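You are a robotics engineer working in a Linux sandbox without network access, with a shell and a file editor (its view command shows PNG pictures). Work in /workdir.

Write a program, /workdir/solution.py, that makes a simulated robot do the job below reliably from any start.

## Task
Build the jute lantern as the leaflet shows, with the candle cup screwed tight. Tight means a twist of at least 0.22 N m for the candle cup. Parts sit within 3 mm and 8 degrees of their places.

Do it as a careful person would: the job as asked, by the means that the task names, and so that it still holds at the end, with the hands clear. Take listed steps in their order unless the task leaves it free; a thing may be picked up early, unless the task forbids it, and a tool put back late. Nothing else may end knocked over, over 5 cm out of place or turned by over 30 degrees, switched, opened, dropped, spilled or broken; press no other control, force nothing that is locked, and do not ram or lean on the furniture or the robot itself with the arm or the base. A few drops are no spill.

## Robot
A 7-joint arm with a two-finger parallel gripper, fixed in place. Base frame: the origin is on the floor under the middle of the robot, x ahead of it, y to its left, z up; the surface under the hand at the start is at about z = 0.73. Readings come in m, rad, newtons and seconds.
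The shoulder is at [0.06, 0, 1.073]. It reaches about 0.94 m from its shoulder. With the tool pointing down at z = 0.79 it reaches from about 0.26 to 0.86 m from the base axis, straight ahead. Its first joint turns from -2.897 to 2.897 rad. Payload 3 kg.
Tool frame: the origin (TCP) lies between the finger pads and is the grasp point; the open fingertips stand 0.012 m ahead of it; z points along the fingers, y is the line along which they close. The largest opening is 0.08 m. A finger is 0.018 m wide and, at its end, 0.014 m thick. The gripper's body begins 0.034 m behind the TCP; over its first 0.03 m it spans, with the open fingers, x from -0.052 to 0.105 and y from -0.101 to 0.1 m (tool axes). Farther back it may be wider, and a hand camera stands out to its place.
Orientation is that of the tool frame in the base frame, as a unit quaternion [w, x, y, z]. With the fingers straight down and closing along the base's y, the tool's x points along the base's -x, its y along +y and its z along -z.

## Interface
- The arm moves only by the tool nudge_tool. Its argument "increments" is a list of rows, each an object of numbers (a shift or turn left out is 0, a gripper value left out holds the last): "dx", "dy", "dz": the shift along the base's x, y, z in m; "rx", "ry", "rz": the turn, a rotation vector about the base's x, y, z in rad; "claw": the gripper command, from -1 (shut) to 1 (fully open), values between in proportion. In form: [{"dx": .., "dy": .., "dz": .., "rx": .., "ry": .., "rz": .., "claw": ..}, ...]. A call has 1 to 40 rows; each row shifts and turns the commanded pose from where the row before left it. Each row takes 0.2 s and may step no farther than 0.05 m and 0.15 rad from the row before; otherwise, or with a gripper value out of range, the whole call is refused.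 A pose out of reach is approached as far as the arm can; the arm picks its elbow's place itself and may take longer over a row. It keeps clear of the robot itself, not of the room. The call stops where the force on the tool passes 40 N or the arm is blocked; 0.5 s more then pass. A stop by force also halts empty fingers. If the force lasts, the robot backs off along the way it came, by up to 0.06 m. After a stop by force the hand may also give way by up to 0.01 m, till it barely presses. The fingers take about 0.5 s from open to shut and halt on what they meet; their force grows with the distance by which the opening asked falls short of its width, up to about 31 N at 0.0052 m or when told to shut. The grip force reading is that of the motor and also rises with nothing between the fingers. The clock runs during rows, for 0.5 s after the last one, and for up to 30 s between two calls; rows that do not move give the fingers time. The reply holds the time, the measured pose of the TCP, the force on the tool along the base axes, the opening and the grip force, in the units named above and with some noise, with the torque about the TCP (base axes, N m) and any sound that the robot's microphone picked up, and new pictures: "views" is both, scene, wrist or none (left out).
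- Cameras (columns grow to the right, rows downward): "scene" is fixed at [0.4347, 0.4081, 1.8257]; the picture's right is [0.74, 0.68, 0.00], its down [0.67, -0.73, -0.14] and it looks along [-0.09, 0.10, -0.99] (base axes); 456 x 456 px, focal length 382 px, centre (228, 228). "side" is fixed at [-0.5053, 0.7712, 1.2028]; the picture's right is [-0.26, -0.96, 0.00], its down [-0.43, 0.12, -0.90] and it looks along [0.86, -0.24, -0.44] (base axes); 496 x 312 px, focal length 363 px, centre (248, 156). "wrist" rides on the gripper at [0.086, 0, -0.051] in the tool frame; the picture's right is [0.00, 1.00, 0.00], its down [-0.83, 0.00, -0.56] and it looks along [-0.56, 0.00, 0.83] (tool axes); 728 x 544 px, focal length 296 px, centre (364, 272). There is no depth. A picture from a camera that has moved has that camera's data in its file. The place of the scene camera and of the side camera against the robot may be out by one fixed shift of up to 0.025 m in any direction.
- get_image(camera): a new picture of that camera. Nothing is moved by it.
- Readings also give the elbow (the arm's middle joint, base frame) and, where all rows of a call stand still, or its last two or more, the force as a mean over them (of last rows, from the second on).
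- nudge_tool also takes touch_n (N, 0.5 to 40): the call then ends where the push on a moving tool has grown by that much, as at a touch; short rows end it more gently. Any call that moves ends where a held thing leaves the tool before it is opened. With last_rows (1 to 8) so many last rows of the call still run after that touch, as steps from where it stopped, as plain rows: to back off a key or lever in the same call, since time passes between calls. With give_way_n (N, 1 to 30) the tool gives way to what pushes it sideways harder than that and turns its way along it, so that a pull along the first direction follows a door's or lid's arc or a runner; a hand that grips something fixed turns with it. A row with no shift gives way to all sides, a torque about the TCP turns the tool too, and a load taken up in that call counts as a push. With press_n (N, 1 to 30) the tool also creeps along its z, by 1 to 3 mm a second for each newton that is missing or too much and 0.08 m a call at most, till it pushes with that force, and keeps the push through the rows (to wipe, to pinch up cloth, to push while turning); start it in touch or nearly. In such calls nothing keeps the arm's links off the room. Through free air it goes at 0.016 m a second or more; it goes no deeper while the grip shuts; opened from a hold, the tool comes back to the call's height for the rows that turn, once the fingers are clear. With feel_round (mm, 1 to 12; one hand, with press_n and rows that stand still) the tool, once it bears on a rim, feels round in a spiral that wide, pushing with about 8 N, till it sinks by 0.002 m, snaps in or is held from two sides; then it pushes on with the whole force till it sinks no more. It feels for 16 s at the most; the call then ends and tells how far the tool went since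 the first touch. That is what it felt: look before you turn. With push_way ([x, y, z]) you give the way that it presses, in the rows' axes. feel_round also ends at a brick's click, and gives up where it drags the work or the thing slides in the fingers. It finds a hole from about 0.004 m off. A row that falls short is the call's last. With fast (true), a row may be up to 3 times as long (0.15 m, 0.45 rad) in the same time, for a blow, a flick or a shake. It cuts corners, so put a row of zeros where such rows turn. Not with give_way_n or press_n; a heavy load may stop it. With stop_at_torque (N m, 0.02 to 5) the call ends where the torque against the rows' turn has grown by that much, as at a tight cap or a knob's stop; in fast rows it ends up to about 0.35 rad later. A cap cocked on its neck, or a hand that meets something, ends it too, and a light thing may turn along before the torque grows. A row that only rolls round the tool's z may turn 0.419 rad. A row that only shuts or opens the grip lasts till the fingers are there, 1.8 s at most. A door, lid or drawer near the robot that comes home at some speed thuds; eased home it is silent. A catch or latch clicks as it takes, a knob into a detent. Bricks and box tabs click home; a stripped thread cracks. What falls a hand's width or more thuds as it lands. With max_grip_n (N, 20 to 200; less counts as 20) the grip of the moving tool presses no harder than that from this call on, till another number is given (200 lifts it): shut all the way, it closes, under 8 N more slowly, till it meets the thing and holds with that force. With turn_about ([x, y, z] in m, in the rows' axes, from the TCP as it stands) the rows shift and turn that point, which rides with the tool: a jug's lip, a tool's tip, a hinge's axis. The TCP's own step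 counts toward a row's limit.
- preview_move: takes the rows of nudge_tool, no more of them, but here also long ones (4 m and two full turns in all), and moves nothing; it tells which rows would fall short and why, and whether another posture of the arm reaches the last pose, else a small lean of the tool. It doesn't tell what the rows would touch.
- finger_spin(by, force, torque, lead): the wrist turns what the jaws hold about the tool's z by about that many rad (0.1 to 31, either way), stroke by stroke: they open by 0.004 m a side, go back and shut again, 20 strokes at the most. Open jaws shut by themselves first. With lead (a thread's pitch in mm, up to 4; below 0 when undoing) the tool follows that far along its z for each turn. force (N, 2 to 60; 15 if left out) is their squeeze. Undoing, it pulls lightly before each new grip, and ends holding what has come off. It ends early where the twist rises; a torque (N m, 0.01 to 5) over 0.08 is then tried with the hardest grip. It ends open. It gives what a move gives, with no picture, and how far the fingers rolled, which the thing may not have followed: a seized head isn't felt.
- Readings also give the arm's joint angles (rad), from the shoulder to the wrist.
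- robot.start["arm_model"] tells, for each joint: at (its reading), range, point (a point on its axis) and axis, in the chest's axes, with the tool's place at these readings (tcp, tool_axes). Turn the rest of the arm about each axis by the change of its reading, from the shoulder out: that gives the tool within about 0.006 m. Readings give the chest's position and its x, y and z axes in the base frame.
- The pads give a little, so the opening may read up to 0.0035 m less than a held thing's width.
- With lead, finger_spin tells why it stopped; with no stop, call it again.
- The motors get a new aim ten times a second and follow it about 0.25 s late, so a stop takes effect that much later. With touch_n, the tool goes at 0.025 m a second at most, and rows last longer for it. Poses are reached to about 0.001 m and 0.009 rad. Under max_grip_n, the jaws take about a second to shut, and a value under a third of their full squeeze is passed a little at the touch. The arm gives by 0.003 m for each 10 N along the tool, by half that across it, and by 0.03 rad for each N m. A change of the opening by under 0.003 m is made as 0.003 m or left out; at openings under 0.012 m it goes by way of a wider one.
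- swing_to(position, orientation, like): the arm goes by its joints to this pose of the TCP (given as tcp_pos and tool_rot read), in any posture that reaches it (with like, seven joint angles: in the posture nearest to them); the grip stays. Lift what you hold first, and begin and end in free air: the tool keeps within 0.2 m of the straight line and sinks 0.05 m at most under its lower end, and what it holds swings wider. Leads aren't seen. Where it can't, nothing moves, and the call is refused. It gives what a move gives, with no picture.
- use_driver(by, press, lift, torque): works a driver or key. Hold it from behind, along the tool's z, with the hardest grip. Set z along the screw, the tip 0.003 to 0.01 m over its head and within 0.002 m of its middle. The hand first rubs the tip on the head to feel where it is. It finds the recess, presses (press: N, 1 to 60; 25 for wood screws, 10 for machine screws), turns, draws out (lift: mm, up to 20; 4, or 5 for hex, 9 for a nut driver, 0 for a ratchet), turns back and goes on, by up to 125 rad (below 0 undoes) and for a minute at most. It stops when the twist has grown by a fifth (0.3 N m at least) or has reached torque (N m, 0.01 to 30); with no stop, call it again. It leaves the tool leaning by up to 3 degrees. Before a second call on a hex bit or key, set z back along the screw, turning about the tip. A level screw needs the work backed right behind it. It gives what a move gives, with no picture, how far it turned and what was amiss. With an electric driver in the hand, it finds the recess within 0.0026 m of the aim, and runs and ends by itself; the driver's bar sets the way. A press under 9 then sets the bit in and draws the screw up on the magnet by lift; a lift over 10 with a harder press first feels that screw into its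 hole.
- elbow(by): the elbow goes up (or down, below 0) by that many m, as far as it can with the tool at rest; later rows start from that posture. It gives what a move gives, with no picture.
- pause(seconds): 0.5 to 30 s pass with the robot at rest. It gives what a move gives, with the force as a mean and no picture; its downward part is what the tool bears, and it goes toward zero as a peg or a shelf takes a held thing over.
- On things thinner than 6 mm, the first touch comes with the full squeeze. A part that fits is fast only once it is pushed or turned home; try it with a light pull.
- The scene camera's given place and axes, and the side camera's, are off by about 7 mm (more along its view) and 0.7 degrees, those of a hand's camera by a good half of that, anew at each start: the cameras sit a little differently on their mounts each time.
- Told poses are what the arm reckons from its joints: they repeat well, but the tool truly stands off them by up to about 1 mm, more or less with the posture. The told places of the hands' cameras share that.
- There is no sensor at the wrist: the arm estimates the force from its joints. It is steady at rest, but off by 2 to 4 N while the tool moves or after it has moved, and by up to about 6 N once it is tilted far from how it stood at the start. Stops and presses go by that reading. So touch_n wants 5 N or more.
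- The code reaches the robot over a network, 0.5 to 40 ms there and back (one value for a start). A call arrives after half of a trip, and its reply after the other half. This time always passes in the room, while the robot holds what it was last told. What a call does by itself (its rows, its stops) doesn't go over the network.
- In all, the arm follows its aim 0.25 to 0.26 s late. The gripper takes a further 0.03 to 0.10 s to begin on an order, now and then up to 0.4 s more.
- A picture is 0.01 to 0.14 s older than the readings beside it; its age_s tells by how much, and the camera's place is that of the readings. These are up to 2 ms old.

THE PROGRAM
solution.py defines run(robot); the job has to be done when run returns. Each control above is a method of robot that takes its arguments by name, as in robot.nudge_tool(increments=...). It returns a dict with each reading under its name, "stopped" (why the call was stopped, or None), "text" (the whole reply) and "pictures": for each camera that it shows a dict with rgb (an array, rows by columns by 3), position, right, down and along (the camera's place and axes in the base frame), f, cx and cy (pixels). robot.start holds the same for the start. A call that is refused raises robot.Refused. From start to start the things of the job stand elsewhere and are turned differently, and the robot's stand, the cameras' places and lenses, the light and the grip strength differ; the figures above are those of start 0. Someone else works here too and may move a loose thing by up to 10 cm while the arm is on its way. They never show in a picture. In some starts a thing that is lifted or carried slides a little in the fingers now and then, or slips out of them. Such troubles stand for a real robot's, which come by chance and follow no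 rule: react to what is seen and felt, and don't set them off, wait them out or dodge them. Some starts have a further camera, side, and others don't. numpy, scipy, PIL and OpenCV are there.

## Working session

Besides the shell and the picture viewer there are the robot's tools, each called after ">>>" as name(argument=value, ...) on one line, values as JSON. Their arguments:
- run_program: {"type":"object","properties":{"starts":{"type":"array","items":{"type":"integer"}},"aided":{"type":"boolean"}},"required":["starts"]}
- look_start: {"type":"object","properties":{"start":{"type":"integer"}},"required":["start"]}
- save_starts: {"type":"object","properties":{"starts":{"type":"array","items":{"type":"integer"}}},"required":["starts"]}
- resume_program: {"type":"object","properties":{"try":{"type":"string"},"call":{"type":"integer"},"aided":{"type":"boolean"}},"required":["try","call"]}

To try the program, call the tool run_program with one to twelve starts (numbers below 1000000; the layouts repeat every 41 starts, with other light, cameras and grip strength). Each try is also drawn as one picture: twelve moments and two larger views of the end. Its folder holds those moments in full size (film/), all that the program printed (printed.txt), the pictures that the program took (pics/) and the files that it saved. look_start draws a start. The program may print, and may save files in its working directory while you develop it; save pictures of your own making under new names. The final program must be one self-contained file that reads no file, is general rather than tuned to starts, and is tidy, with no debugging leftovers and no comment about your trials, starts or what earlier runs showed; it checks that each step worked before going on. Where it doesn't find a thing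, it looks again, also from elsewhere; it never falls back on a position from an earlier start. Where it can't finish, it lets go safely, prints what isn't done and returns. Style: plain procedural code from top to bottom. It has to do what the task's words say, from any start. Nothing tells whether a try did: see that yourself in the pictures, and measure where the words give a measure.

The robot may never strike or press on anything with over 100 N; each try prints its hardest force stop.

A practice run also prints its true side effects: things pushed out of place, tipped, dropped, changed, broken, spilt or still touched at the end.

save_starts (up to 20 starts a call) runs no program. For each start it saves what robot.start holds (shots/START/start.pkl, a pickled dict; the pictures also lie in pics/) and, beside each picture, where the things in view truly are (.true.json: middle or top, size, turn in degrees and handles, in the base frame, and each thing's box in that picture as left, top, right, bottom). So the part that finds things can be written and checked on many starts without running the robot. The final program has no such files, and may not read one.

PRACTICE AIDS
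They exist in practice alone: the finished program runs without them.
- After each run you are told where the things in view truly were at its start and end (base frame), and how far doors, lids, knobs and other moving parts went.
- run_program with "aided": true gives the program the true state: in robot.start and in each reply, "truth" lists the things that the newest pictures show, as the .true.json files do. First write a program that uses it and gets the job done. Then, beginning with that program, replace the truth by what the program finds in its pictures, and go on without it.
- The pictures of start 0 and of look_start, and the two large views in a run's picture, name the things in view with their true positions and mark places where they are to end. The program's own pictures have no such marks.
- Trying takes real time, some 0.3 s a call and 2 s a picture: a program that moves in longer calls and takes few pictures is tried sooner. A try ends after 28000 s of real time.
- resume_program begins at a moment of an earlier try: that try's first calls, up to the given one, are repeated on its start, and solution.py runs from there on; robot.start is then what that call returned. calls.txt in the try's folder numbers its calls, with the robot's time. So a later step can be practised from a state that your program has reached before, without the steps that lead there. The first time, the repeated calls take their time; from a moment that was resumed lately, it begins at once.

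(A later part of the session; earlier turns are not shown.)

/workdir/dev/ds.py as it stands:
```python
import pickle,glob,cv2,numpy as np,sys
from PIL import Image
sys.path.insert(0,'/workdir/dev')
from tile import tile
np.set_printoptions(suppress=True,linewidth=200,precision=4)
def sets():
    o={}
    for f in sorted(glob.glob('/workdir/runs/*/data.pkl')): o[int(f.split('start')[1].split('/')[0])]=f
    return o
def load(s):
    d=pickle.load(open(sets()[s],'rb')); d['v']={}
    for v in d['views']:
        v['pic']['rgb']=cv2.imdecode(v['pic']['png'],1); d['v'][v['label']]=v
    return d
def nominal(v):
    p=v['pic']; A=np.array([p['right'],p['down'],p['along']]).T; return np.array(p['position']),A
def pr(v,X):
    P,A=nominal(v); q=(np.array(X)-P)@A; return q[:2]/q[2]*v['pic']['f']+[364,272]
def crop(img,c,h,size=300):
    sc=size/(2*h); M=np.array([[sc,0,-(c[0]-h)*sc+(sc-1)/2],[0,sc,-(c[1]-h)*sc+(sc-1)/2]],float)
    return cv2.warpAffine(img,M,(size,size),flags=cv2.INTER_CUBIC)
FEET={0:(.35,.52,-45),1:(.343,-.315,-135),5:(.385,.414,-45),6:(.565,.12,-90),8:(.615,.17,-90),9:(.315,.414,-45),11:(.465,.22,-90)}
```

View /workdir/v/a.png

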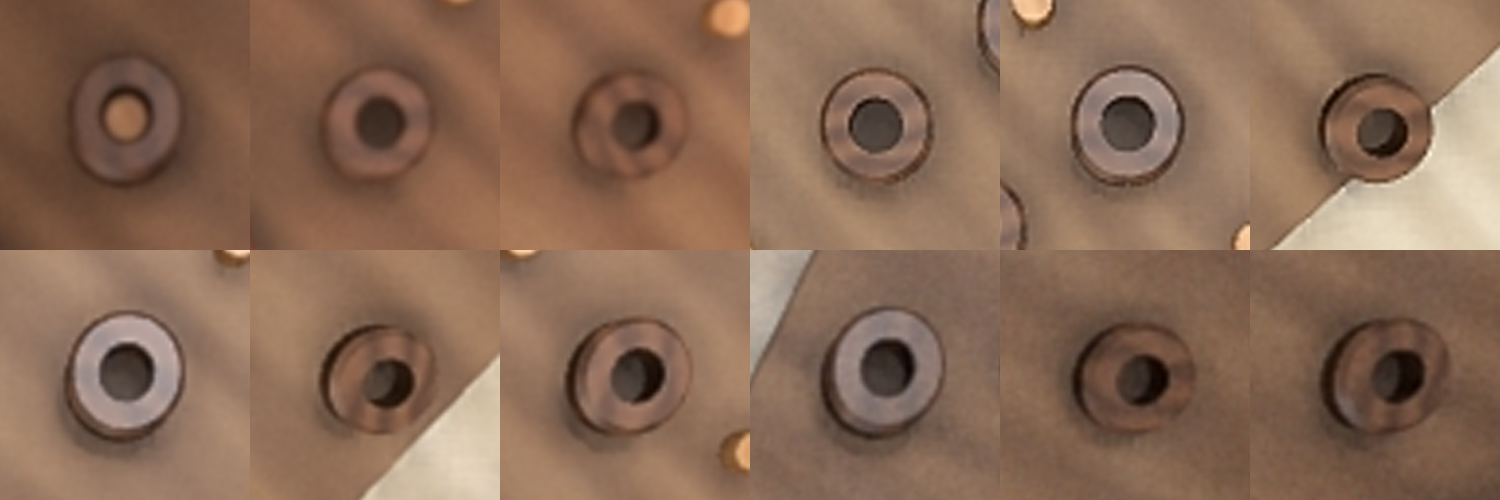

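```bash
cd /workdir; wc -l src/*.py; cat src/10_base.py src/20_shapes.py src/25_clear.py
```

```text
  131 src/10_base.py
  107 src/20_shapes.py
   12 src/25_clear.py
  132 src/30_vision.py
   56 src/35_calib.py
   54 src/40_find.py
  492 total
"""Builds the jute lantern: drums and discs, floor, candle cup, candle, four panels, roof."""
from types import SimpleNamespace

import cv2
import numpy as np
from scipy.ndimage import gaussian_filter1d
from scipy.optimize import least_squares
from scipy.spatial.transform import Rotation

TABLE, BOARD = 0.730, 0.738
HIGH = 1.0
UP = np.array([0.0, 0.0, 1.0])
FLIP = np.diag([-1.0, 1.0, -1.0])


class Trouble(Exception):
    """A step cannot be done the way it was tried."""


# ---------------------------------------------------------------- poses (4 x 4 matrices)

def turn(vector):
    return Rotation.from_rotvec(vector).as_matrix()


def turn_of(matrix):
    return Rotation.from_matrix(matrix).as_rotvec()


def frame(position, axes=np.eye(3)):
    pose = np.eye(4)
    pose[:3, :3], pose[:3, 3] = axes, position
    return pose


def upright(position, yaw=0.0):
    return frame(position, turn(UP * yaw))


def shifted(pose, by):
    return frame(pose[:3, 3] + by, pose[:3, :3])


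def apply(pose, points):
    return np.asarray(points) @ pose[:3, :3].T + pose[:3, 3]


def unit(vectors):
    return vectors / (np.linalg.norm(vectors, axis=-1, keepdims=True) + 1e-12)


def wrap(angle, period=2 * np.pi):
    return (angle + period / 2) % period - period / 2


def bearing(vector):
    return np.arctan2(vector[1], vector[0])


def heading(angle):
    return np.array([np.cos(angle), np.sin(angle), 0.0])


def lean_of(axis):
    """The shortest turn that takes the vertical to this axis."""
    return unit(np.cross(UP, axis)) * np.arccos(np.clip(axis[2], -1, 1))


def yaw_of(axes):
    return bearing((turn(-lean_of(axes[:, 2])) @ axes)[:, 0])


def hand(yaw, pitch=0.0):
    """Tool axes with the fingers down and the camera looking towards yaw; pitch swings the fingers that way."""
    return turn(UP * yaw) @ turn([0, -pitch, 0]) @ FLIP


def wrist_angle(pose):
    """The hand's yaw against the arm's own direction, counted from the middle of the last joint's range."""
    return wrap(yaw_of(pose[:3, :3] @ FLIP) - bearing(pose[:3, 3]) - 0.8)


# ---------------------------------------------------------------- the arm

def take_reply(w, reply):
    s, x, y, z = reply["tool_rot"]
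    w.reply = reply
    w.tool = frame(reply["tcp_pos"], Rotation.from_quat([x, y, z, s]).as_matrix())
    w.width = reply["grip_width"]
    return reply


def rows_to(w, goal, step, turn_step):
    """Rows from the tool's pose to the goal, with the wrist turning the way that its range allows."""
    ends = (w.tool, goal)
    leans = [lean_of(-pose[:3, 2]) for pose in ends]
    sides = [bearing(pose[:3, 3]) for pose in ends]
    yaws = [side + 0.8 + wrist_angle(pose) for side, pose in zip(sides, ends)]
    radii = [np.hypot(*pose[:2, 3]) for pose in ends]
    length = np.linalg.norm([max(radii) * (sides[1] - sides[0]), radii[1] - radii[0], goal[2, 3] - w.tool[2, 3]])
    swing = abs(yaws[1] - yaws[0]) + np.linalg.norm(leans[1] - leans[0])
    count = int(max(1, np.ceil(length / step), np.ceil(swing / turn_step)))
    rows, last = [], w.tool
    for share in np.arange(1, count + 1) / count:
        side, radius, height, yaw, lean = (a + (b - a) * share for a, b in
                                           (sides, radii, (w.tool[2, 3], goal[2, 3]), yaws, leans))
        pose = frame(heading(side) * radius + UP * height, turn(lean) @ hand(yaw))
        change = np.r_[pose[:3, 3] - last[:3, 3], turn_of(pose[:3, :3] @ last[:3, :3].T)]
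        rows.append(dict(zip(("dx", "dy", "dz", "rx", "ry", "rz"), change.tolist())))
        last = pose
    return rows


def claw(opening):
    return float(np.clip(opening / 0.04 - 1, -1, 1))


def move(w, goal, step=0.04, turn_step=0.14, opening=None, **options):
    """Goes to the goal; gives the reason if the arm was stopped on its way."""
    rows = rows_to(w, goal, step, turn_step)
    if opening is not None:
        rows[0]["claw"] = claw(opening)
    for first in range(0, len(rows), 40):
        if take_reply(w, w.robot.nudge_tool(increments=rows[first:first + 40], **options))["stopped"]:
            break
    return w.reply["stopped"]


def grip(w, opening, **options):
    take_reply(w, w.robot.nudge_tool(increments=[{"claw": claw(opening)}, {}, {}], **options))
    return w.width


# ---------------------------------------------------------------- shapes
# An edge sample is a row of five vectors: its point, the edge's direction, the normals of the two faces that
# meet there, and the side on which it is darker (zero if that depends on the background).

def ring(radius, z, face=1, wall=1, dark=0):
    """The rim of a round face that looks up (face 1) or down; wall -1 is a hole's; dark -1 is darker inside."""
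    angles = np.linspace(0, 2 * np.pi, int(np.clip(radius * 3000, 20, 80)), endpoint=False)
    out = np.c_[np.cos(angles), np.sin(angles), 0 * angles]
    return np.stack([out * radius + UP * z, np.cross(UP, out), out * 0 + UP * face, out * wall, out * dark], 1)


def line(start, end, first, second, dark=(0, 0, 0)):
    start, end = np.array(start, float), np.array(end, float)
    count = int(np.clip(np.linalg.norm(end - start) / 0.003, 4, 24))
    shares = (np.arange(count) + 0.75) / (count + 0.5)
    return np.array([[start + (end - start) * share, unit(end - start), first, second, dark] for share in shares])


def around(edges, count=4):
    """The edges, repeated evenly round the vertical."""
    return np.concatenate([edges @ turn(UP * 2 * np.pi * k / count).T for k in range(count)])


def square(half, z, face=1, wall=1, dark=0, length=None):
    length = length or half
    return around(line([half, -length, z], [half, length, z], UP * face, [wall, 0, 0], [dark, 0, 0]))


def posts(half, low, high):
    return around(line([half, half, low], [half, half, high], [1, 0, 0], [0, 1, 0]))


def shape(*edges, barrels=(), light=1.0):
    """Barrels are round walls (radius, from, to) seen by their outline; light weighs brightness against hue."""
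    return SimpleNamespace(edges=np.concatenate(edges), barrels=barrels, light=light)


def patch(inner, outer, z):
    """Points spread over a level ring."""
    angles, radii = np.arange(90) * 2.4, np.linspace(inner, outer, 90)
    return np.c_[radii * np.cos(angles), radii * np.sin(angles), 0 * radii + z]


def part(name, form, face, height, radius, paint, hue, period=0.0):
    """A part has its origin under its middle. face is the height of the edges that show best from above.

    paint are points that show its hue, which is counted from the foot's; period is its symmetry (0: round).
    """
    return SimpleNamespace(name=name, form=form, face=face, height=height, radius=radius, paint=paint,
                           hue=np.array(hue), period=period)


def drum(colour, radius, height, hue):
    form = shape(ring(HOLE, height, wall=-1, dark=-1), ring(radius - 0.002, height), ring(radius - 0.0002, 0.0024, -1),
                 barrels=[(radius - 0.0002, 0.0024, height - 0.0024)])
    return part(colour + " drum", form, height, height, radius, patch(0.01, radius - 0.0025, height), hue)


def panel_form():
    half, thick, top = 0.0378, 0.0025, 0.09
    edges = []
    for side in (-1, 1):
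        edges.append(line([-half, side * thick, top], [half, side * thick, top], UP, [0, side, 0]))
        edges.append(line([side * half, -thick, top], [side * half, thick, top], UP, [side, 0, 0]))
        edges.append(line([side * half, -thick, 0], [side * half, thick, 0], -UP, [side, 0, 0]))
        for face in (-1, 1):
            for low, high in ((0, 0.012), (0.081, top)):
                corner = np.array([side * half, face * thick, 0])
                edges.append(line(corner + UP * low, corner + UP * high, [side, 0, 0], [0, face, 0]))
    return shape(*edges)


def floor_form():
    ends = [line([0.0405, side * 0.0386, RIM], [0.0455, side * 0.0386, RIM], UP, [0, -side, 0], [0, -side, 0])
            for side in (-1, 1)]
    return shape(square(0.052, RIM), square(0.04585, RIM, wall=-1, dark=-1, length=0.037),
                 square(0.0402, RIM, dark=1, length=0.034), square(0.035, RIM, wall=-1, dark=-1),
                 around(np.concatenate(ends)), ring(0.0139, 0.02), square(0.0044, 0.02, wall=-1, dark=-1, length=0.0035))


HOLE, RIM, SLOT = 0.0075, 0.018, 0.043
BASE, SHOULDER, TENON, STUD = 0.024, 0.136, 0.156, 0.166

FOOT = part("foot", shape(ring(0.0647, 0.022), ring(0.0069, 0.022, -1), ring(0.0061, SHOULDER), ring(0.0021, STUD),
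                          posts(0.004, SHOULDER + 0.002, TENON - 0.002),
                          barrels=[(0.0069, BASE, SHOULDER - 0.001), (0.0029, TENON + 0.001, STUD - 0.002)], light=0.4),
            0.022, STUD, 0.065, patch(0.025, 0.06, 0.022), (0, 0), np.pi / 2)
BROWN = drum("brown", 0.029, 0.022, (0.05, 0.02))
RED = drum("red", 0.026, 0.022, (0.21, -0.04))
YELLOW = drum("yellow", 0.023, 0.020, (0.02, 0.17))
WHITE = drum("white", 0.020, 0.018, (-0.05, -0.09))
DISC = part("walnut disc", shape(ring(HOLE, 0.01, wall=-1, dark=-1), ring(0.014, 0.01), ring(0.016, 0.008),
                                 ring(0.016, 0.002, -1), barrels=[(0.016, 0.002, 0.008)]),
            0.01, 0.01, 0.016, patch(0.009, 0.013, 0.01), (0.09, -0.09))
FLOOR = part("floor", floor_form(), RIM, 0.02, 0.052, patch(0.017, 0.033, 0.012), (0.01, 0.03), np.pi / 2)
CUP = part("candle cup", shape(ring(0.0187, 0.024, wall=-1), ring(0.0218, 0.024), ring(0.0216, 0.008, -1),
                               barrels=[(0.0217, 0.008, 0.023)]),
           0.024, 0.024, 0.022, patch(0.004, 0.021, 0.024), (0.16, 0.88))
CANDLE = part("candle", shape(ring(0.0174, 0.04), ring(0.0179, 0.003, -1), barrels=[(0.0179, 0.004, 0.039)]),
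              0.04, 0.053, 0.018, patch(0.007, 0.016, 0.04), (-0.1, -0.12))
PANEL = part("panel", panel_form(), 0.09, 0.09, 0.038, np.linspace([-0.035, 0, 0.09], [0.035, 0, 0.09], 30),
             (0.01, -0.01), np.pi)
ROOF = part("roof", shape(square(0.054, 0.013), square(0.054, 0, -1), ring(0.0455, 0.016, dark=1), ring(0.006, 0.036),
                          barrels=[(0.01, 0.023, 0.033)]),
            0.015, 0.036, 0.054, patch(0.02, 0.042, 0.016), (0.01, 0.01), np.pi / 2)


# ---------------------------------------------------------------- the hand's outline

def finger_boxes(opening):
    """The fingers as boxes (low corner, high corner) in the tool's frame."""
    boxes = []
    for half, inner, outer, low, high in ((0.009, 0, 0.014, -0.008, 0.012), (0.0105, 0, 0.021, -0.02, -0.008),
                                          (0.0105, 0, 0.028, -0.036, -0.02)):
        boxes.append([[-half, opening / 2 + inner, low], [half, opening / 2 + outer, high]])
        boxes.append([[-half, -opening / 2 - outer, low], [half, -opening / 2 - inner, high]])
    return np.array(boxes)
```

```bash
cd /workdir; cat src/30_vision.py src/35_calib.py src/40_find.py
```

```text
# ---------------------------------------------------------------- pictures

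def camera_axes(picture):
    left, _, right = np.linalg.svd(np.array([picture["right"], picture["down"], picture["along"]]).T)
    return left @ right


def snap(w):
    """A picture from the hand's camera, taken at rest."""
    picture = take_reply(w, w.robot.nudge_tool(increments=[{}], views="wrist"))["pictures"]["wrist"]
    return make_view(w, picture)


def make_view(w, picture):
    """The picture with the poses of tool and camera, and with a mask of what the hand leaves free."""
    tool = frame(w.tool[:3, 3], camera_axes(picture) @ w.told_mount[:3, :3].T)
    rgb = picture["rgb"].astype(np.float32)
    view = SimpleNamespace(rgb=rgb, tool=tool, camera=tool @ w.mount, f=picture["f"],
                           centre=np.array([picture["cx"], picture["cy"]]) - 0.5)
    free = np.full(rgb.shape[:2], 255, np.uint8)
    for low, high in finger_boxes(w.width):
        corners = np.array(np.meshgrid(*zip(low - 0.002, high + 0.001))).reshape(3, -1).T
        cv2.fillConvexPoly(free, cv2.convexHull(project(view, apply(tool, corners)).astype(np.int32)), 0)
    free[int(project(view, apply(tool, [0.022, 0, -0.033]))[1]):] = 0
    free[:3] = free[:, :3] = free[:, -3:] = 0
    view.free = free
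    return view


def project(view, points):
    local = (np.asarray(points) - view.camera[:3, 3]) @ view.camera[:3, :3]
    return local[..., :2] / np.maximum(local[..., 2:], 1e-3) * view.f + view.centre


def sample(image, pixels, how=cv2.INTER_LINEAR):
    grid = np.clip(pixels, -99, 9999).astype(np.float32).reshape(len(pixels), -1, 2)
    values = cv2.remap(image, grid[..., 0], grid[..., 1], how, borderMode=cv2.BORDER_REPLICATE)
    return values.reshape(pixels.shape[:-1] + image.shape[2:])


def in_sight(view, pixels):
    return sample(view.free, pixels, cv2.INTER_NEAREST) > 0


def outline(view, form, pose):
    """The shape's edge samples that face the camera: points, pixels, normals in the picture and darker sides."""
    eye = apply(np.linalg.inv(pose), view.camera[:3, 3])
    edges = [form.edges]
    for radius, low, high in form.barrels:
        if np.hypot(*eye[:2]) > 1.5 * radius:
            for side in (-1, 1):
                rim = heading(bearing(eye) + side * np.arccos(radius / np.hypot(*eye[:2]))) * radius
                edges.append(line(rim + UP * low, rim + UP * high, unit(eye - rim), unit(eye - rim)))
    edges = np.concatenate(edges)
    sight = unit(eye - edges[:, 0])
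    edges = edges[((edges[:, 2:4] * sight[:, None]).sum(2).max(1) > 0.05)
                  & (np.abs((edges[:, 1] * sight).sum(1)) < 0.985)]
    points = apply(pose, edges[:, 0])
    pixels = project(view, points)
    along, dark = (project(view, apply(pose, edges[:, 0] + edges[:, k] * 1e-4)) - pixels for k in (1, 4))
    normals = unit(along)[:, ::-1] * [-1, 1]
    keep = in_sight(view, pixels) if len(pixels) else np.zeros(0, bool)
    return points[keep], pixels[keep], normals[keep], np.sign((dark * normals).sum(1).round(9))[keep]


def nearest_edges(view, form, pixels, normals, dark, spread):
    """How far along its normal each sample's edge lies in the picture, and how clear that edge is (0 to 1)."""
    blur = np.clip(0.5 * spread, 0.7, 2.5)
    reach = np.ceil(2.5 * spread + 3 * blur)
    steps = np.arange(-reach, reach + 0.1, 0.5)
    across = pixels[:, None] + steps[:, None] * normals[:, None]
    along = (normals[:, ::-1] * [-1, 1])[:, None]
    colours = sum(sample(view.rgb, across + along * k, cv2.INTER_CUBIC) for k in np.array([-1.5, 0, 1.5]) * blur) / 3
    mean = colours.mean(1, keepdims=True) + 12
    slope = gaussian_filter1d(colours, 2 * blur, axis=1, order=1) * 3 * blur / np.linalg.norm(mean, axis=2, keepdims=True)
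    light = (slope * unit(mean)).sum(2)
    hue = np.linalg.norm(slope - light[..., None] * unit(mean), axis=2)
    strength = np.hypot(light * form.light, hue * 3)
    before, here, after = strength[:, 2:-4], strength[:, 3:-3], strength[:, 4:-2]
    peak = (here >= before) & (here > after) & (light[:, 3:-3] * dark[:, None] <= 0)
    offsets = steps[3:-3] + 0.25 * (after - before) / np.maximum(2 * here - before - after, 1e-9)
    clear = peak * here ** 2 / (here ** 2 + 0.06 ** 2)
    best = (peak * here / (here + 0.15) * np.exp(-0.5 * (offsets / spread) ** 2)).argmax(1)
    rows = np.arange(len(best))
    return np.where(peak[rows, best], offsets[rows, best], 0), clear[rows, best]


def fit(views, form, pose, slack, spreads=(3, 2, 1.5, 1, 1), mount_slack=None):
    """Moves the shape until its edges lie on those in the pictures.

    slack tells how far it may shift along and turn about its own axes. With mount_slack the camera's seat on
    the hand is fitted as well. Gives the pose and the share of the edges that were found.
    """
    slack = np.r_[slack, np.zeros(6) if mount_slack is None else mount_slack]
    total, found = np.zeros(12), 0.0
    for spread in spreads:
        slopes, offsets, clears = [np.zeros((0, 12))], [[]], [[]]
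        for view in views:
            points, pixels, normals, dark = outline(view, form, pose)
            if len(points):
                offset, clear = nearest_edges(view, form, pixels, normals, dark, spread)
                local = apply(np.linalg.inv(view.camera), points)
                pull = np.c_[normals * view.f, -((pixels - view.centre) * normals).sum(1)] / local[:, 2:]
                own = pull @ view.camera[:3, :3].T @ pose[:3, :3]
                arms = apply(np.linalg.inv(pose), points)
                slopes.append(np.c_[own, np.cross(arms, own), -pull, -np.cross(local, pull)] * slack)
                offsets.append(offset)
                clears.append(clear)
        slopes, offsets, clears = np.concatenate(slopes), np.concatenate(offsets), np.concatenate(clears)
        if len(offsets) < 12:
            return pose, 0.0
        step = np.zeros(12)
        for scale in (1.0, 0.7, 0.5, 0.4):
            weights = clears / (1 + ((offsets - slopes @ step) / (scale * spread)) ** 2) / spread ** 2
            step = np.linalg.solve((slopes.T * weights) @ slopes + np.eye(12), (slopes.T * weights) @ offsets - total)
        total += step
        found = np.mean(clears * np.exp(-((offsets - slopes @ step) / 0.9) ** 2))
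        step = step * slack
        pose = pose @ frame(step[:3], turn(step[3:6]))
        for view in views:
            view.camera = view.camera @ frame(step[6:9], turn(step[9:]))
    return pose, found


def from_above(view, centre, half, scale):
    """The picture as a map of the level plane through centre: colours, what is in sight, and the map's points."""
    steps = np.arange(-half, half, scale)
    points = np.dstack(np.meshgrid(steps, steps) + (np.zeros((len(steps), len(steps))),)) + centre
    pixels = project(view, points)
    return sample(view.rgb, pixels, cv2.INTER_CUBIC).clip(0), in_sight(view, pixels), points


# ---------------------------------------------------------------- the camera's seat, and the leaflet

def features(view, centre):
    """Distinct spots of the picture: their directions in the camera's axes, and what they look like."""
    colours, seen, points = from_above(view, centre, 0.4, 0.0008)
    grey = np.log(colours.mean(2) + 20)
    grey = np.clip(128 + 160 * (grey - cv2.GaussianBlur(grey, (0, 0), 12)), 0, 255).astype(np.uint8)
    finder = cv2.SIFT_create(1200, contrastThreshold=0.03, enable_precise_upscale=True)
    spots, looks = finder.detectAndCompute(grey, cv2.erode(seen.astype(np.uint8), np.ones((9, 9))))
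    places = points[0, 0] + np.array([spot.pt + (0,) for spot in spots]) * 0.0008
    return unit(apply(np.linalg.inv(view.camera), places)), looks


def sight_lines(cameras, pairs):
    """For spots seen in two pictures: the two cameras' places and the two directions."""
    first, second = cameras[pairs[:, 0].astype(int)], cameras[pairs[:, 1].astype(int)]
    return (first[:, :3, 3], np.einsum("nij,nj->ni", first[:, :3, :3], pairs[:, 2:5]),
            second[:, :3, 3], np.einsum("nij,nj->ni", second[:, :3, :3], pairs[:, 5:8]))


def misses(cameras, pairs):
    """The angle by which each pair of sight lines fails to meet."""
    here, one, there, other = sight_lines(cameras, pairs)
    base = there - here
    return (np.cross(one, other) * base).sum(1) / np.linalg.norm(np.c_[np.cross(one, base), np.cross(other, base)], axis=1)


def calibrate(w, views, centre):
    """Finds the camera's seat that makes the pictures agree; gives the points in space that they share."""
    spots = [features(view, centre) for view in views]
    pairs = np.array([[i, j, *spots[i][0][best.queryIdx], *spots[j][0][best.trainIdx]]
                      for i in range(len(views)) for j in range(i)
                      for best, second in cv2.BFMatcher().knnMatch(spots[i][1], spots[j][1], k=2)
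                      if best.distance < 0.75 * second.distance])
    cameras = np.array([view.camera for view in views])
    pairs = pairs[np.abs(misses(cameras, pairs)) < 0.06]

    def errors(change):
        return np.r_[misses(cameras @ frame(change[:3], turn(change[3:])), pairs), change * 0.15]

    change = np.zeros(6)
    for scale in (0.01, 0.003, 0.0013):
        change = least_squares(errors, change, loss="cauchy", f_scale=scale, x_scale=0.003).x
    correction = frame(change[:3], turn(change[3:]))
    pairs = pairs[np.abs(misses(cameras @ correction, pairs)) < 0.002]
    if len(pairs) < 150:
        raise Trouble("the hand's pictures do not agree with each other")
    w.mount = w.mount @ correction
    for view in views:
        view.camera = view.tool @ w.mount
    here, one, there, other = sight_lines(cameras @ correction, pairs)
    across = np.cross(one, other)
    points = here + one * ((np.cross(there - here, other) * across).sum(1) / (across ** 2).sum(1))[:, None]
    return points[np.linalg.norm(across, axis=1) > 0.12]


# ---------------------------------------------------------------- finding parts

def scan(view, kind, centre, half, count):
    """The poses near centre at which the part's top edges match the picture best."""
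    scale = 0.001
    colours, seen, points = from_above(view, np.r_[centre[:2], centre[2] + kind.face], half + kind.radius * 1.5, scale)
    colours = cv2.GaussianBlur(colours, (0, 0), 0.8)
    level = cv2.GaussianBlur(colours.mean(2), (0, 0), 4)[..., None] + 15
    slope = (cv2.Sobel(colours, -1, 1, 0) + 1j * cv2.Sobel(colours, -1, 0, 1)) / 8 / level
    grain, rise = (slope ** 2).mean(2), slope.mean(2)
    grain, rise = seen * grain / (np.abs(grain) + 0.025 ** 2), seen * rise / (np.abs(rise) + 0.04)
    image = cv2.GaussianBlur(np.dstack([grain.real, grain.imag, rise.real, rise.imag]).astype(np.float32), (0, 0), 0.7)
    edges = kind.form.edges[np.abs(kind.form.edges[:, 0, 2] - kind.face) < 0.0035]
    edges = edges[np.abs(edges[:, 1, 2]) < 0.5]
    size = int(kind.radius * 1.5 / scale)
    yaws = np.arange(0, kind.period, 0.07) if kind.period and kind is not FOOT else [0.0]
    scores = []
    for yaw in yaws:
        at, along, dark = ((edges[:, k, 0] + 1j * edges[:, k, 1]) * np.exp(1j * yaw) for k in (0, 1, 4))
        stencil = np.zeros((2 * size + 1, 2 * size + 1, 4), np.float32)
        cells = np.round([at.imag / scale, at.real / scale]).astype(int) + size
        np.add.at(stencil, tuple(cells), -np.c_[(along ** 2).real, (along ** 2).imag, dark.real, dark.imag])
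        scores.append(cv2.matchTemplate(image, stencil, cv2.TM_CCORR))
    best = np.max(scores, 0)
    rows, columns = np.nonzero(best == cv2.dilate(best, np.ones((13, 13))))
    order = np.argsort(-best[rows, columns])[:count]
    return [upright(points[i + size, j + size] - UP * kind.face, yaws[np.argmax([s[i, j] for s in scores])])
            for i, j in zip(rows[order], columns[order])]


def hue_of(view, points):
    pixels = project(view, points)
    seen = in_sight(view, pixels)
    if seen.mean() < 0.4:
        return np.full(2, 9.0)
    return -np.diff(np.log(sample(view.rgb, pixels)[seen].mean(0) + 8))


def likeness(w, view, kind, pose):
    """How well the hue at this pose agrees with the part's (0 to 1)."""
    miss = np.linalg.norm(hue_of(view, apply(pose, kind.paint)) - w.hue - kind.hue)
    return np.exp(-(miss / (0.09 + 0.3 * np.linalg.norm(kind.hue))) ** 3)


def spot(w, view, kind, centre, half, count=10):
    """Where the part may be in this picture, as (score, pose), the likeliest first."""
    found = []
    for pose in scan(view, kind, centre, half, count):
        if likeness(w, view, kind, pose) > 0.1:
            pose, edges = fit([view], kind.form, pose, [0.003, 0.003, 0.001, 0.03, 0.03, 0.05 * bool(kind.period)], (2, 1.5, 1))
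            found.append((edges * likeness(w, view, kind, pose), pose))
    return sorted(found, key=lambda entry: -entry[0])
```

```bash
cd /workdir; cat dev/env.py; cat solution.py; ls dev runs shots
```

```text
import glob,sys
sys.path.insert(0,'/workdir/dev')
from ds import *
for _f in sorted(glob.glob('/workdir/src/*.py')): exec(compile(open(_f).read(),_f,'exec'))
NOM=frame([0.0861,0,-0.0525],np.array([[0,1,0],[-0.8269,0,-0.5624],[-0.5624,0,0.8269]]).T)
_u,_,_vt=np.linalg.svd(NOM[:3,:3]); NOM[:3,:3]=_u@_vt
def mk(v,mount=NOM): return make_view(SimpleNamespace(tool=v['tool'],width=v['width'],mount=mount,told_mount=NOM),v['pic'])
import os
MOUNTS=pickle.load(open('/workdir/dev/mounts.pkl','rb')) if os.path.exists('/workdir/dev/mounts.pkl') else {}
def kind(t):
    n=t['name']
    if 'drum' in n: return {58:'brown',52:'red',46:'yellow',40:'white'}[round(t['size'][0]*1000)] if round(t['size'][0]*1000) in(58,52,46,40) else 'drum?'
    for k in('disc','floor','cup','candle','panel','roof'):
        if k in n: return k
def partviews(kinds,starts=None):
    for s in starts or sorted(sets()):
        d=load(s)
        for k,t in enumerate(d['parts']):
            if kind(t) in kinds:
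                V=[mk(d['v']['part%s%d'%(a,k)],MOUNTS[s]) for a in 'AB']
                if np.linalg.norm(V[1].tool[:2,3]-t['centre'][:2])<.005: yield s,t,V

def overlay(view,form,pose,size=400,h=None,c=None,show=True):
    pts,px,n,dark=outline(view,form,pose)
    if not len(px): return np.zeros((size,size,3),np.uint8)
    if c is None: c=(px.min(0)+px.max(0))/2
    if h is None: h=(px.max(0)-px.min(0)).max()/2*1.15+6
    img=view.rgb.copy(); img[view.free==0]*=0.75
    im=crop(np.clip(img*min(2.0,150/max(40,crop(img,c,h,20).mean())),0,255).astype(np.uint8),c,h,size); sc=size/(2*h)
    off,cl=nearest_edges(view,form,px,n,dark,1)
    for p,o,k in zip(px,off,cl):
        q=(p-c+h)*sc+(sc-1)/2
        if show: cv2.circle(im,tuple((q*16).astype(int).tolist()),14,(0,255,0) if k>.3 and abs(o)<.7 else (255,0,0) if k>.3 else (0,100,255),-1,cv2.LINE_AA,4)
    return im
"""Builds the jute lantern: drums and discs, floor, candle cup, candle, four panels, roof."""
from types import SimpleNamespace

import cv2
import numpy as np
from scipy.spatial.transform import Rotation

TABLE, BOARD = 0.730, 0.738
HIGH = 1.0
UP = np.array([0.0, 0.0, 1.0])
FLIP = np.diag([-1.0, 1.0, -1.0])


class Trouble(Exception):
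    """A step cannot be done the way it was tried."""


# ---------------------------------------------------------------- poses (4 x 4 matrices)

def turn(vector):
    return Rotation.from_rotvec(vector).as_matrix()


def turn_of(matrix):
    return Rotation.from_matrix(matrix).as_rotvec()


def frame(position, axes=np.eye(3)):
    pose = np.eye(4)
    pose[:3, :3], pose[:3, 3] = axes, position
    return pose


def upright(position, yaw=0.0):
    return frame(position, turn(UP * yaw))


def shifted(pose, by):
    return frame(pose[:3, 3] + by, pose[:3, :3])


def apply(pose, points):
    return np.asarray(points) @ pose[:3, :3].T + pose[:3, 3]


def unit(vectors):
    return vectors / (np.linalg.norm(vectors, axis=-1, keepdims=True) + 1e-12)


def wrap(angle, period=2 * np.pi):
    return (angle + period / 2) % period - period / 2


def bearing(vector):
    return np.arctan2(vector[1], vector[0])


def heading(angle):
    return np.array([np.cos(angle), np.sin(angle), 0.0])


def lean_of(axis):
    """The shortest turn that takes the vertical to this axis."""
    return unit(np.cross(UP, axis)) * np.arccos(np.clip(axis[2], -1, 1))


def yaw_of(axes):
    return bearing((turn(-lean_of(axes[:, 2])) @ axes)[:, 0])


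def hand(yaw, pitch=0.0):
    """Tool axes with the fingers down and the camera looking towards yaw; pitch swings the fingers that way."""
    return turn(UP * yaw) @ turn([0, -pitch, 0]) @ FLIP


def wrist_angle(pose):
    """The hand's yaw against the arm's own direction, counted from the middle of the last joint's range."""
    return wrap(yaw_of(pose[:3, :3] @ FLIP) - bearing(pose[:3, 3]) - 0.8)


# ---------------------------------------------------------------- the arm

def take_reply(w, reply):
    s, x, y, z = reply["tool_rot"]
    w.reply = reply
    w.tool = frame(reply["tcp_pos"], Rotation.from_quat([x, y, z, s]).as_matrix())
    w.width = reply["grip_width"]
    return reply


def rows_to(w, goal, step, turn_step):
    """Rows from the tool's pose to the goal, with the wrist turning the way that its range allows."""
    ends = (w.tool, goal)
    leans = [lean_of(-pose[:3, 2]) for pose in ends]
    sides = [bearing(pose[:3, 3]) for pose in ends]
    yaws = [side + 0.8 + wrist_angle(pose) for side, pose in zip(sides, ends)]
    radii = [np.hypot(*pose[:2, 3]) for pose in ends]
    length = np.linalg.norm([max(radii) * (sides[1] - sides[0]), radii[1] - radii[0], goal[2, 3] - w.tool[2, 3]])
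    swing = abs(yaws[1] - yaws[0]) + np.linalg.norm(leans[1] - leans[0])
    count = int(max(1, np.ceil(length / step), np.ceil(swing / turn_step)))
    rows, last = [], w.tool
    for share in np.arange(1, count + 1) / count:
        side, radius, height, yaw, lean = (a + (b - a) * share for a, b in
                                           (sides, radii, (w.tool[2, 3], goal[2, 3]), yaws, leans))
        pose = frame(heading(side) * radius + UP * height, turn(lean) @ hand(yaw))
        change = np.r_[pose[:3, 3] - last[:3, 3], turn_of(pose[:3, :3] @ last[:3, :3].T)]
        rows.append(dict(zip(("dx", "dy", "dz", "rx", "ry", "rz"), change.tolist())))
        last = pose
    return rows


def claw(opening):
    return float(np.clip(opening / 0.04 - 1, -1, 1))


def move(w, goal, step=0.04, turn_step=0.14, opening=None, **options):
    """Goes to the goal; gives the reason if the arm was stopped on its way."""
    rows = rows_to(w, goal, step, turn_step)
    if opening is not None:
        rows[0]["claw"] = claw(opening)
    for first in range(0, len(rows), 40):
        if take_reply(w, w.robot.nudge_tool(increments=rows[first:first + 40], **options))["stopped"]:
            break
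    return w.reply["stopped"]


def grip(w, opening, **options):
    take_reply(w, w.robot.nudge_tool(increments=[{"claw": claw(opening)}, {}, {}], **options))
    return w.width

import pickle
def run(robot):
    w=SimpleNamespace(robot=robot); take_reply(w,robot.start); out=[]
    truth={}
    def things(r):
        t=r['truth']
        return t['things'] if isinstance(t,dict) and 'things' in t else t
    st=robot.start['pictures']['scene']
    T=things(robot.start)
    def snap(label,cam='wrist'):
        r=robot.get_image(camera=cam); p=dict(r['pictures'][cam]); p['png']=cv2.imencode('.png',p.pop('rgb'))[1]
        out.append(dict(label=label,pic=p,tool=w.tool.copy(),width=w.width,joints=w.reply['joint angles']))
        return r
    MOUNT=np.array([0.0861,0,-0.0525])
    def look(target,R,slant,height):
        d=-R[:,0].copy(); d[2]=0; d=unit(d)
        c=np.array(target)+UP*height-d*height*np.tan(slant)
        return frame(c-R@MOUNT,R)
    def go(p):
        s=move(w,p)
        e=np.linalg.norm(w.tool[:3,3]-p[:3,3])
        if s or e>0.004: print('short',s,e,p[:3,3])
    def travel(p,z=0.96):
        z=max(z,min(p[2,3],w.tool[2,3]))
        if w.tool[2,3]<z: go(shifted(w.tool,UP*(z-w.tool[2,3])))
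        if p[2,3]<z: go(shifted(p,UP*(z-p[2,3])))
        go(p)
    P=np.array(st['position']); A=np.array(st['along']); mid=P+A*(TABLE-P[2])/A[2]
    print('mid',mid,np.hypot(*mid[:2]))
    travel(look(mid,hand(bearing(mid),-0.45),0.15,0.42),1.0); r=snap('survey'); T2=things(r)
    al=list(T)+list(T2); pan=[]
    for t in al:
        if 'panel' in t['name'] and all(np.linalg.norm(np.subtract(t['centre'],q['centre']))>0.01 for q in pan): pan.append(t)
    print([t['name'] for t in al if 'board' in t['name']],len(pan))
    if len(pan)==4:
        B=upright(np.mean([t['centre'] for t in pan],0),np.radians(pan[0]['yaw'])); B=B@frame([0,-0.11,-0.044])
    else:
        board=[t for t in al if 'board' in t['name']][0]
        B=upright(board['centre'],np.radians(board['yaw']))
        if 'drum' in board['name']: B=B@frame([0.6,0,0])
    board=dict(yaw=np.degrees(yaw_of(B[:3,:3])),centre=B[:3,3])
    foot=apply(B,[-0.313,0.026,0]); foot[2]=0.896; az=bearing(foot)
    print('foot',foot,np.hypot(*foot[:2]),'az',az,'board yaw',board['yaw'],'mid in board',apply(np.linalg.inv(B),mid),'base in board',apply(np.linalg.inv(B),[0,0,0]))
    seen=list(T)+list(T2)
    for k,(u,v) in enumerate(((0,0),(-0.6,0))):
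        c=apply(B,[u,v,0]); travel(look(c,hand(bearing(c),-0.45),0.12,0.34),1.0); seen+=things(snap('board%d'%k))
    for k,y in enumerate((-1.2,-0.2,0.8,1.8,2.7)):
        R=hand(az+y)
        travel(look(foot,R,0.3,0.11),0.93); snap('footA%d'%k)
        travel(frame(foot+UP*0.035,R),0.93); snap('footB%d'%k)
    parts=[]
    for t in seen:
        if t['name'] not in('shade board','drum board','lantern foot') and all(np.linalg.norm(np.subtract(t['centre'],q['centre']))>0.01 for q in parts): parts.append(t)
    parts.sort(key=lambda t:bearing(t['centre']))
    for k,t in enumerate(parts):
        c=np.array(t['centre']); c[2]=t['foot_top_z'][1]; y=bearing(c)
        if 'panel' in t['name']: y=y+wrap(np.radians(t['yaw'])-y,np.pi)+(np.pi if wrap(np.radians(t['yaw'])-y,np.pi)<-0.8 else 0)
        R=hand(y); a=look(c,R,0.2,0.12); b=frame(c+UP*0.035,R)
        for p in(a,b):
            if apply(np.linalg.inv(B),c)[0]>-0.3: p[2,3]=max(p[2,3],0.85)
            q=apply(np.linalg.inv(p),foot)
            if abs(q[1])<0.125 and -0.08<q[0]<0.13: p[2,3]=max(p[2,3],0.92 if np.hypot(*q[:2])<0.08 else 0.875)
        travel(a,0.92); snap('partA%d'%k); go(b); snap('partB%d'%k)
    travel(shifted(w.tool,UP*0.15))
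    pickle.dump(dict(views=out,parts=parts,board=board),open('data.pkl','wb'))
dev:
collect.py
ds.py
env.py
feet.pkl
geo.py
lib.py
lib2.py
mounts.pkl
t_cal.py
t_col.py
t_f2.py
t_find.py
t_foot.py
t_g2.py
t_leaf.py
t_m.py
t_v.py
tile.py
vis.py
zoom.py

runs:
002_start0
003_start0
004_start0
005_start0
006_start0
007_start0
008_start0
009_start0
010_start0
011_start0
012_start0
013_start0
014_start0
015_start0
016_start0
017_start1
018_start1
019_start0
019_start10
019_start11
019_start12
019_start2
019_start3
019_start4
019_start5
019_start6
019_start7
019_start8
019_start9

shots:
0
1
10
11
12
13
14
15
16
17
18
19
2
3
4
5
6
7
8
9
```

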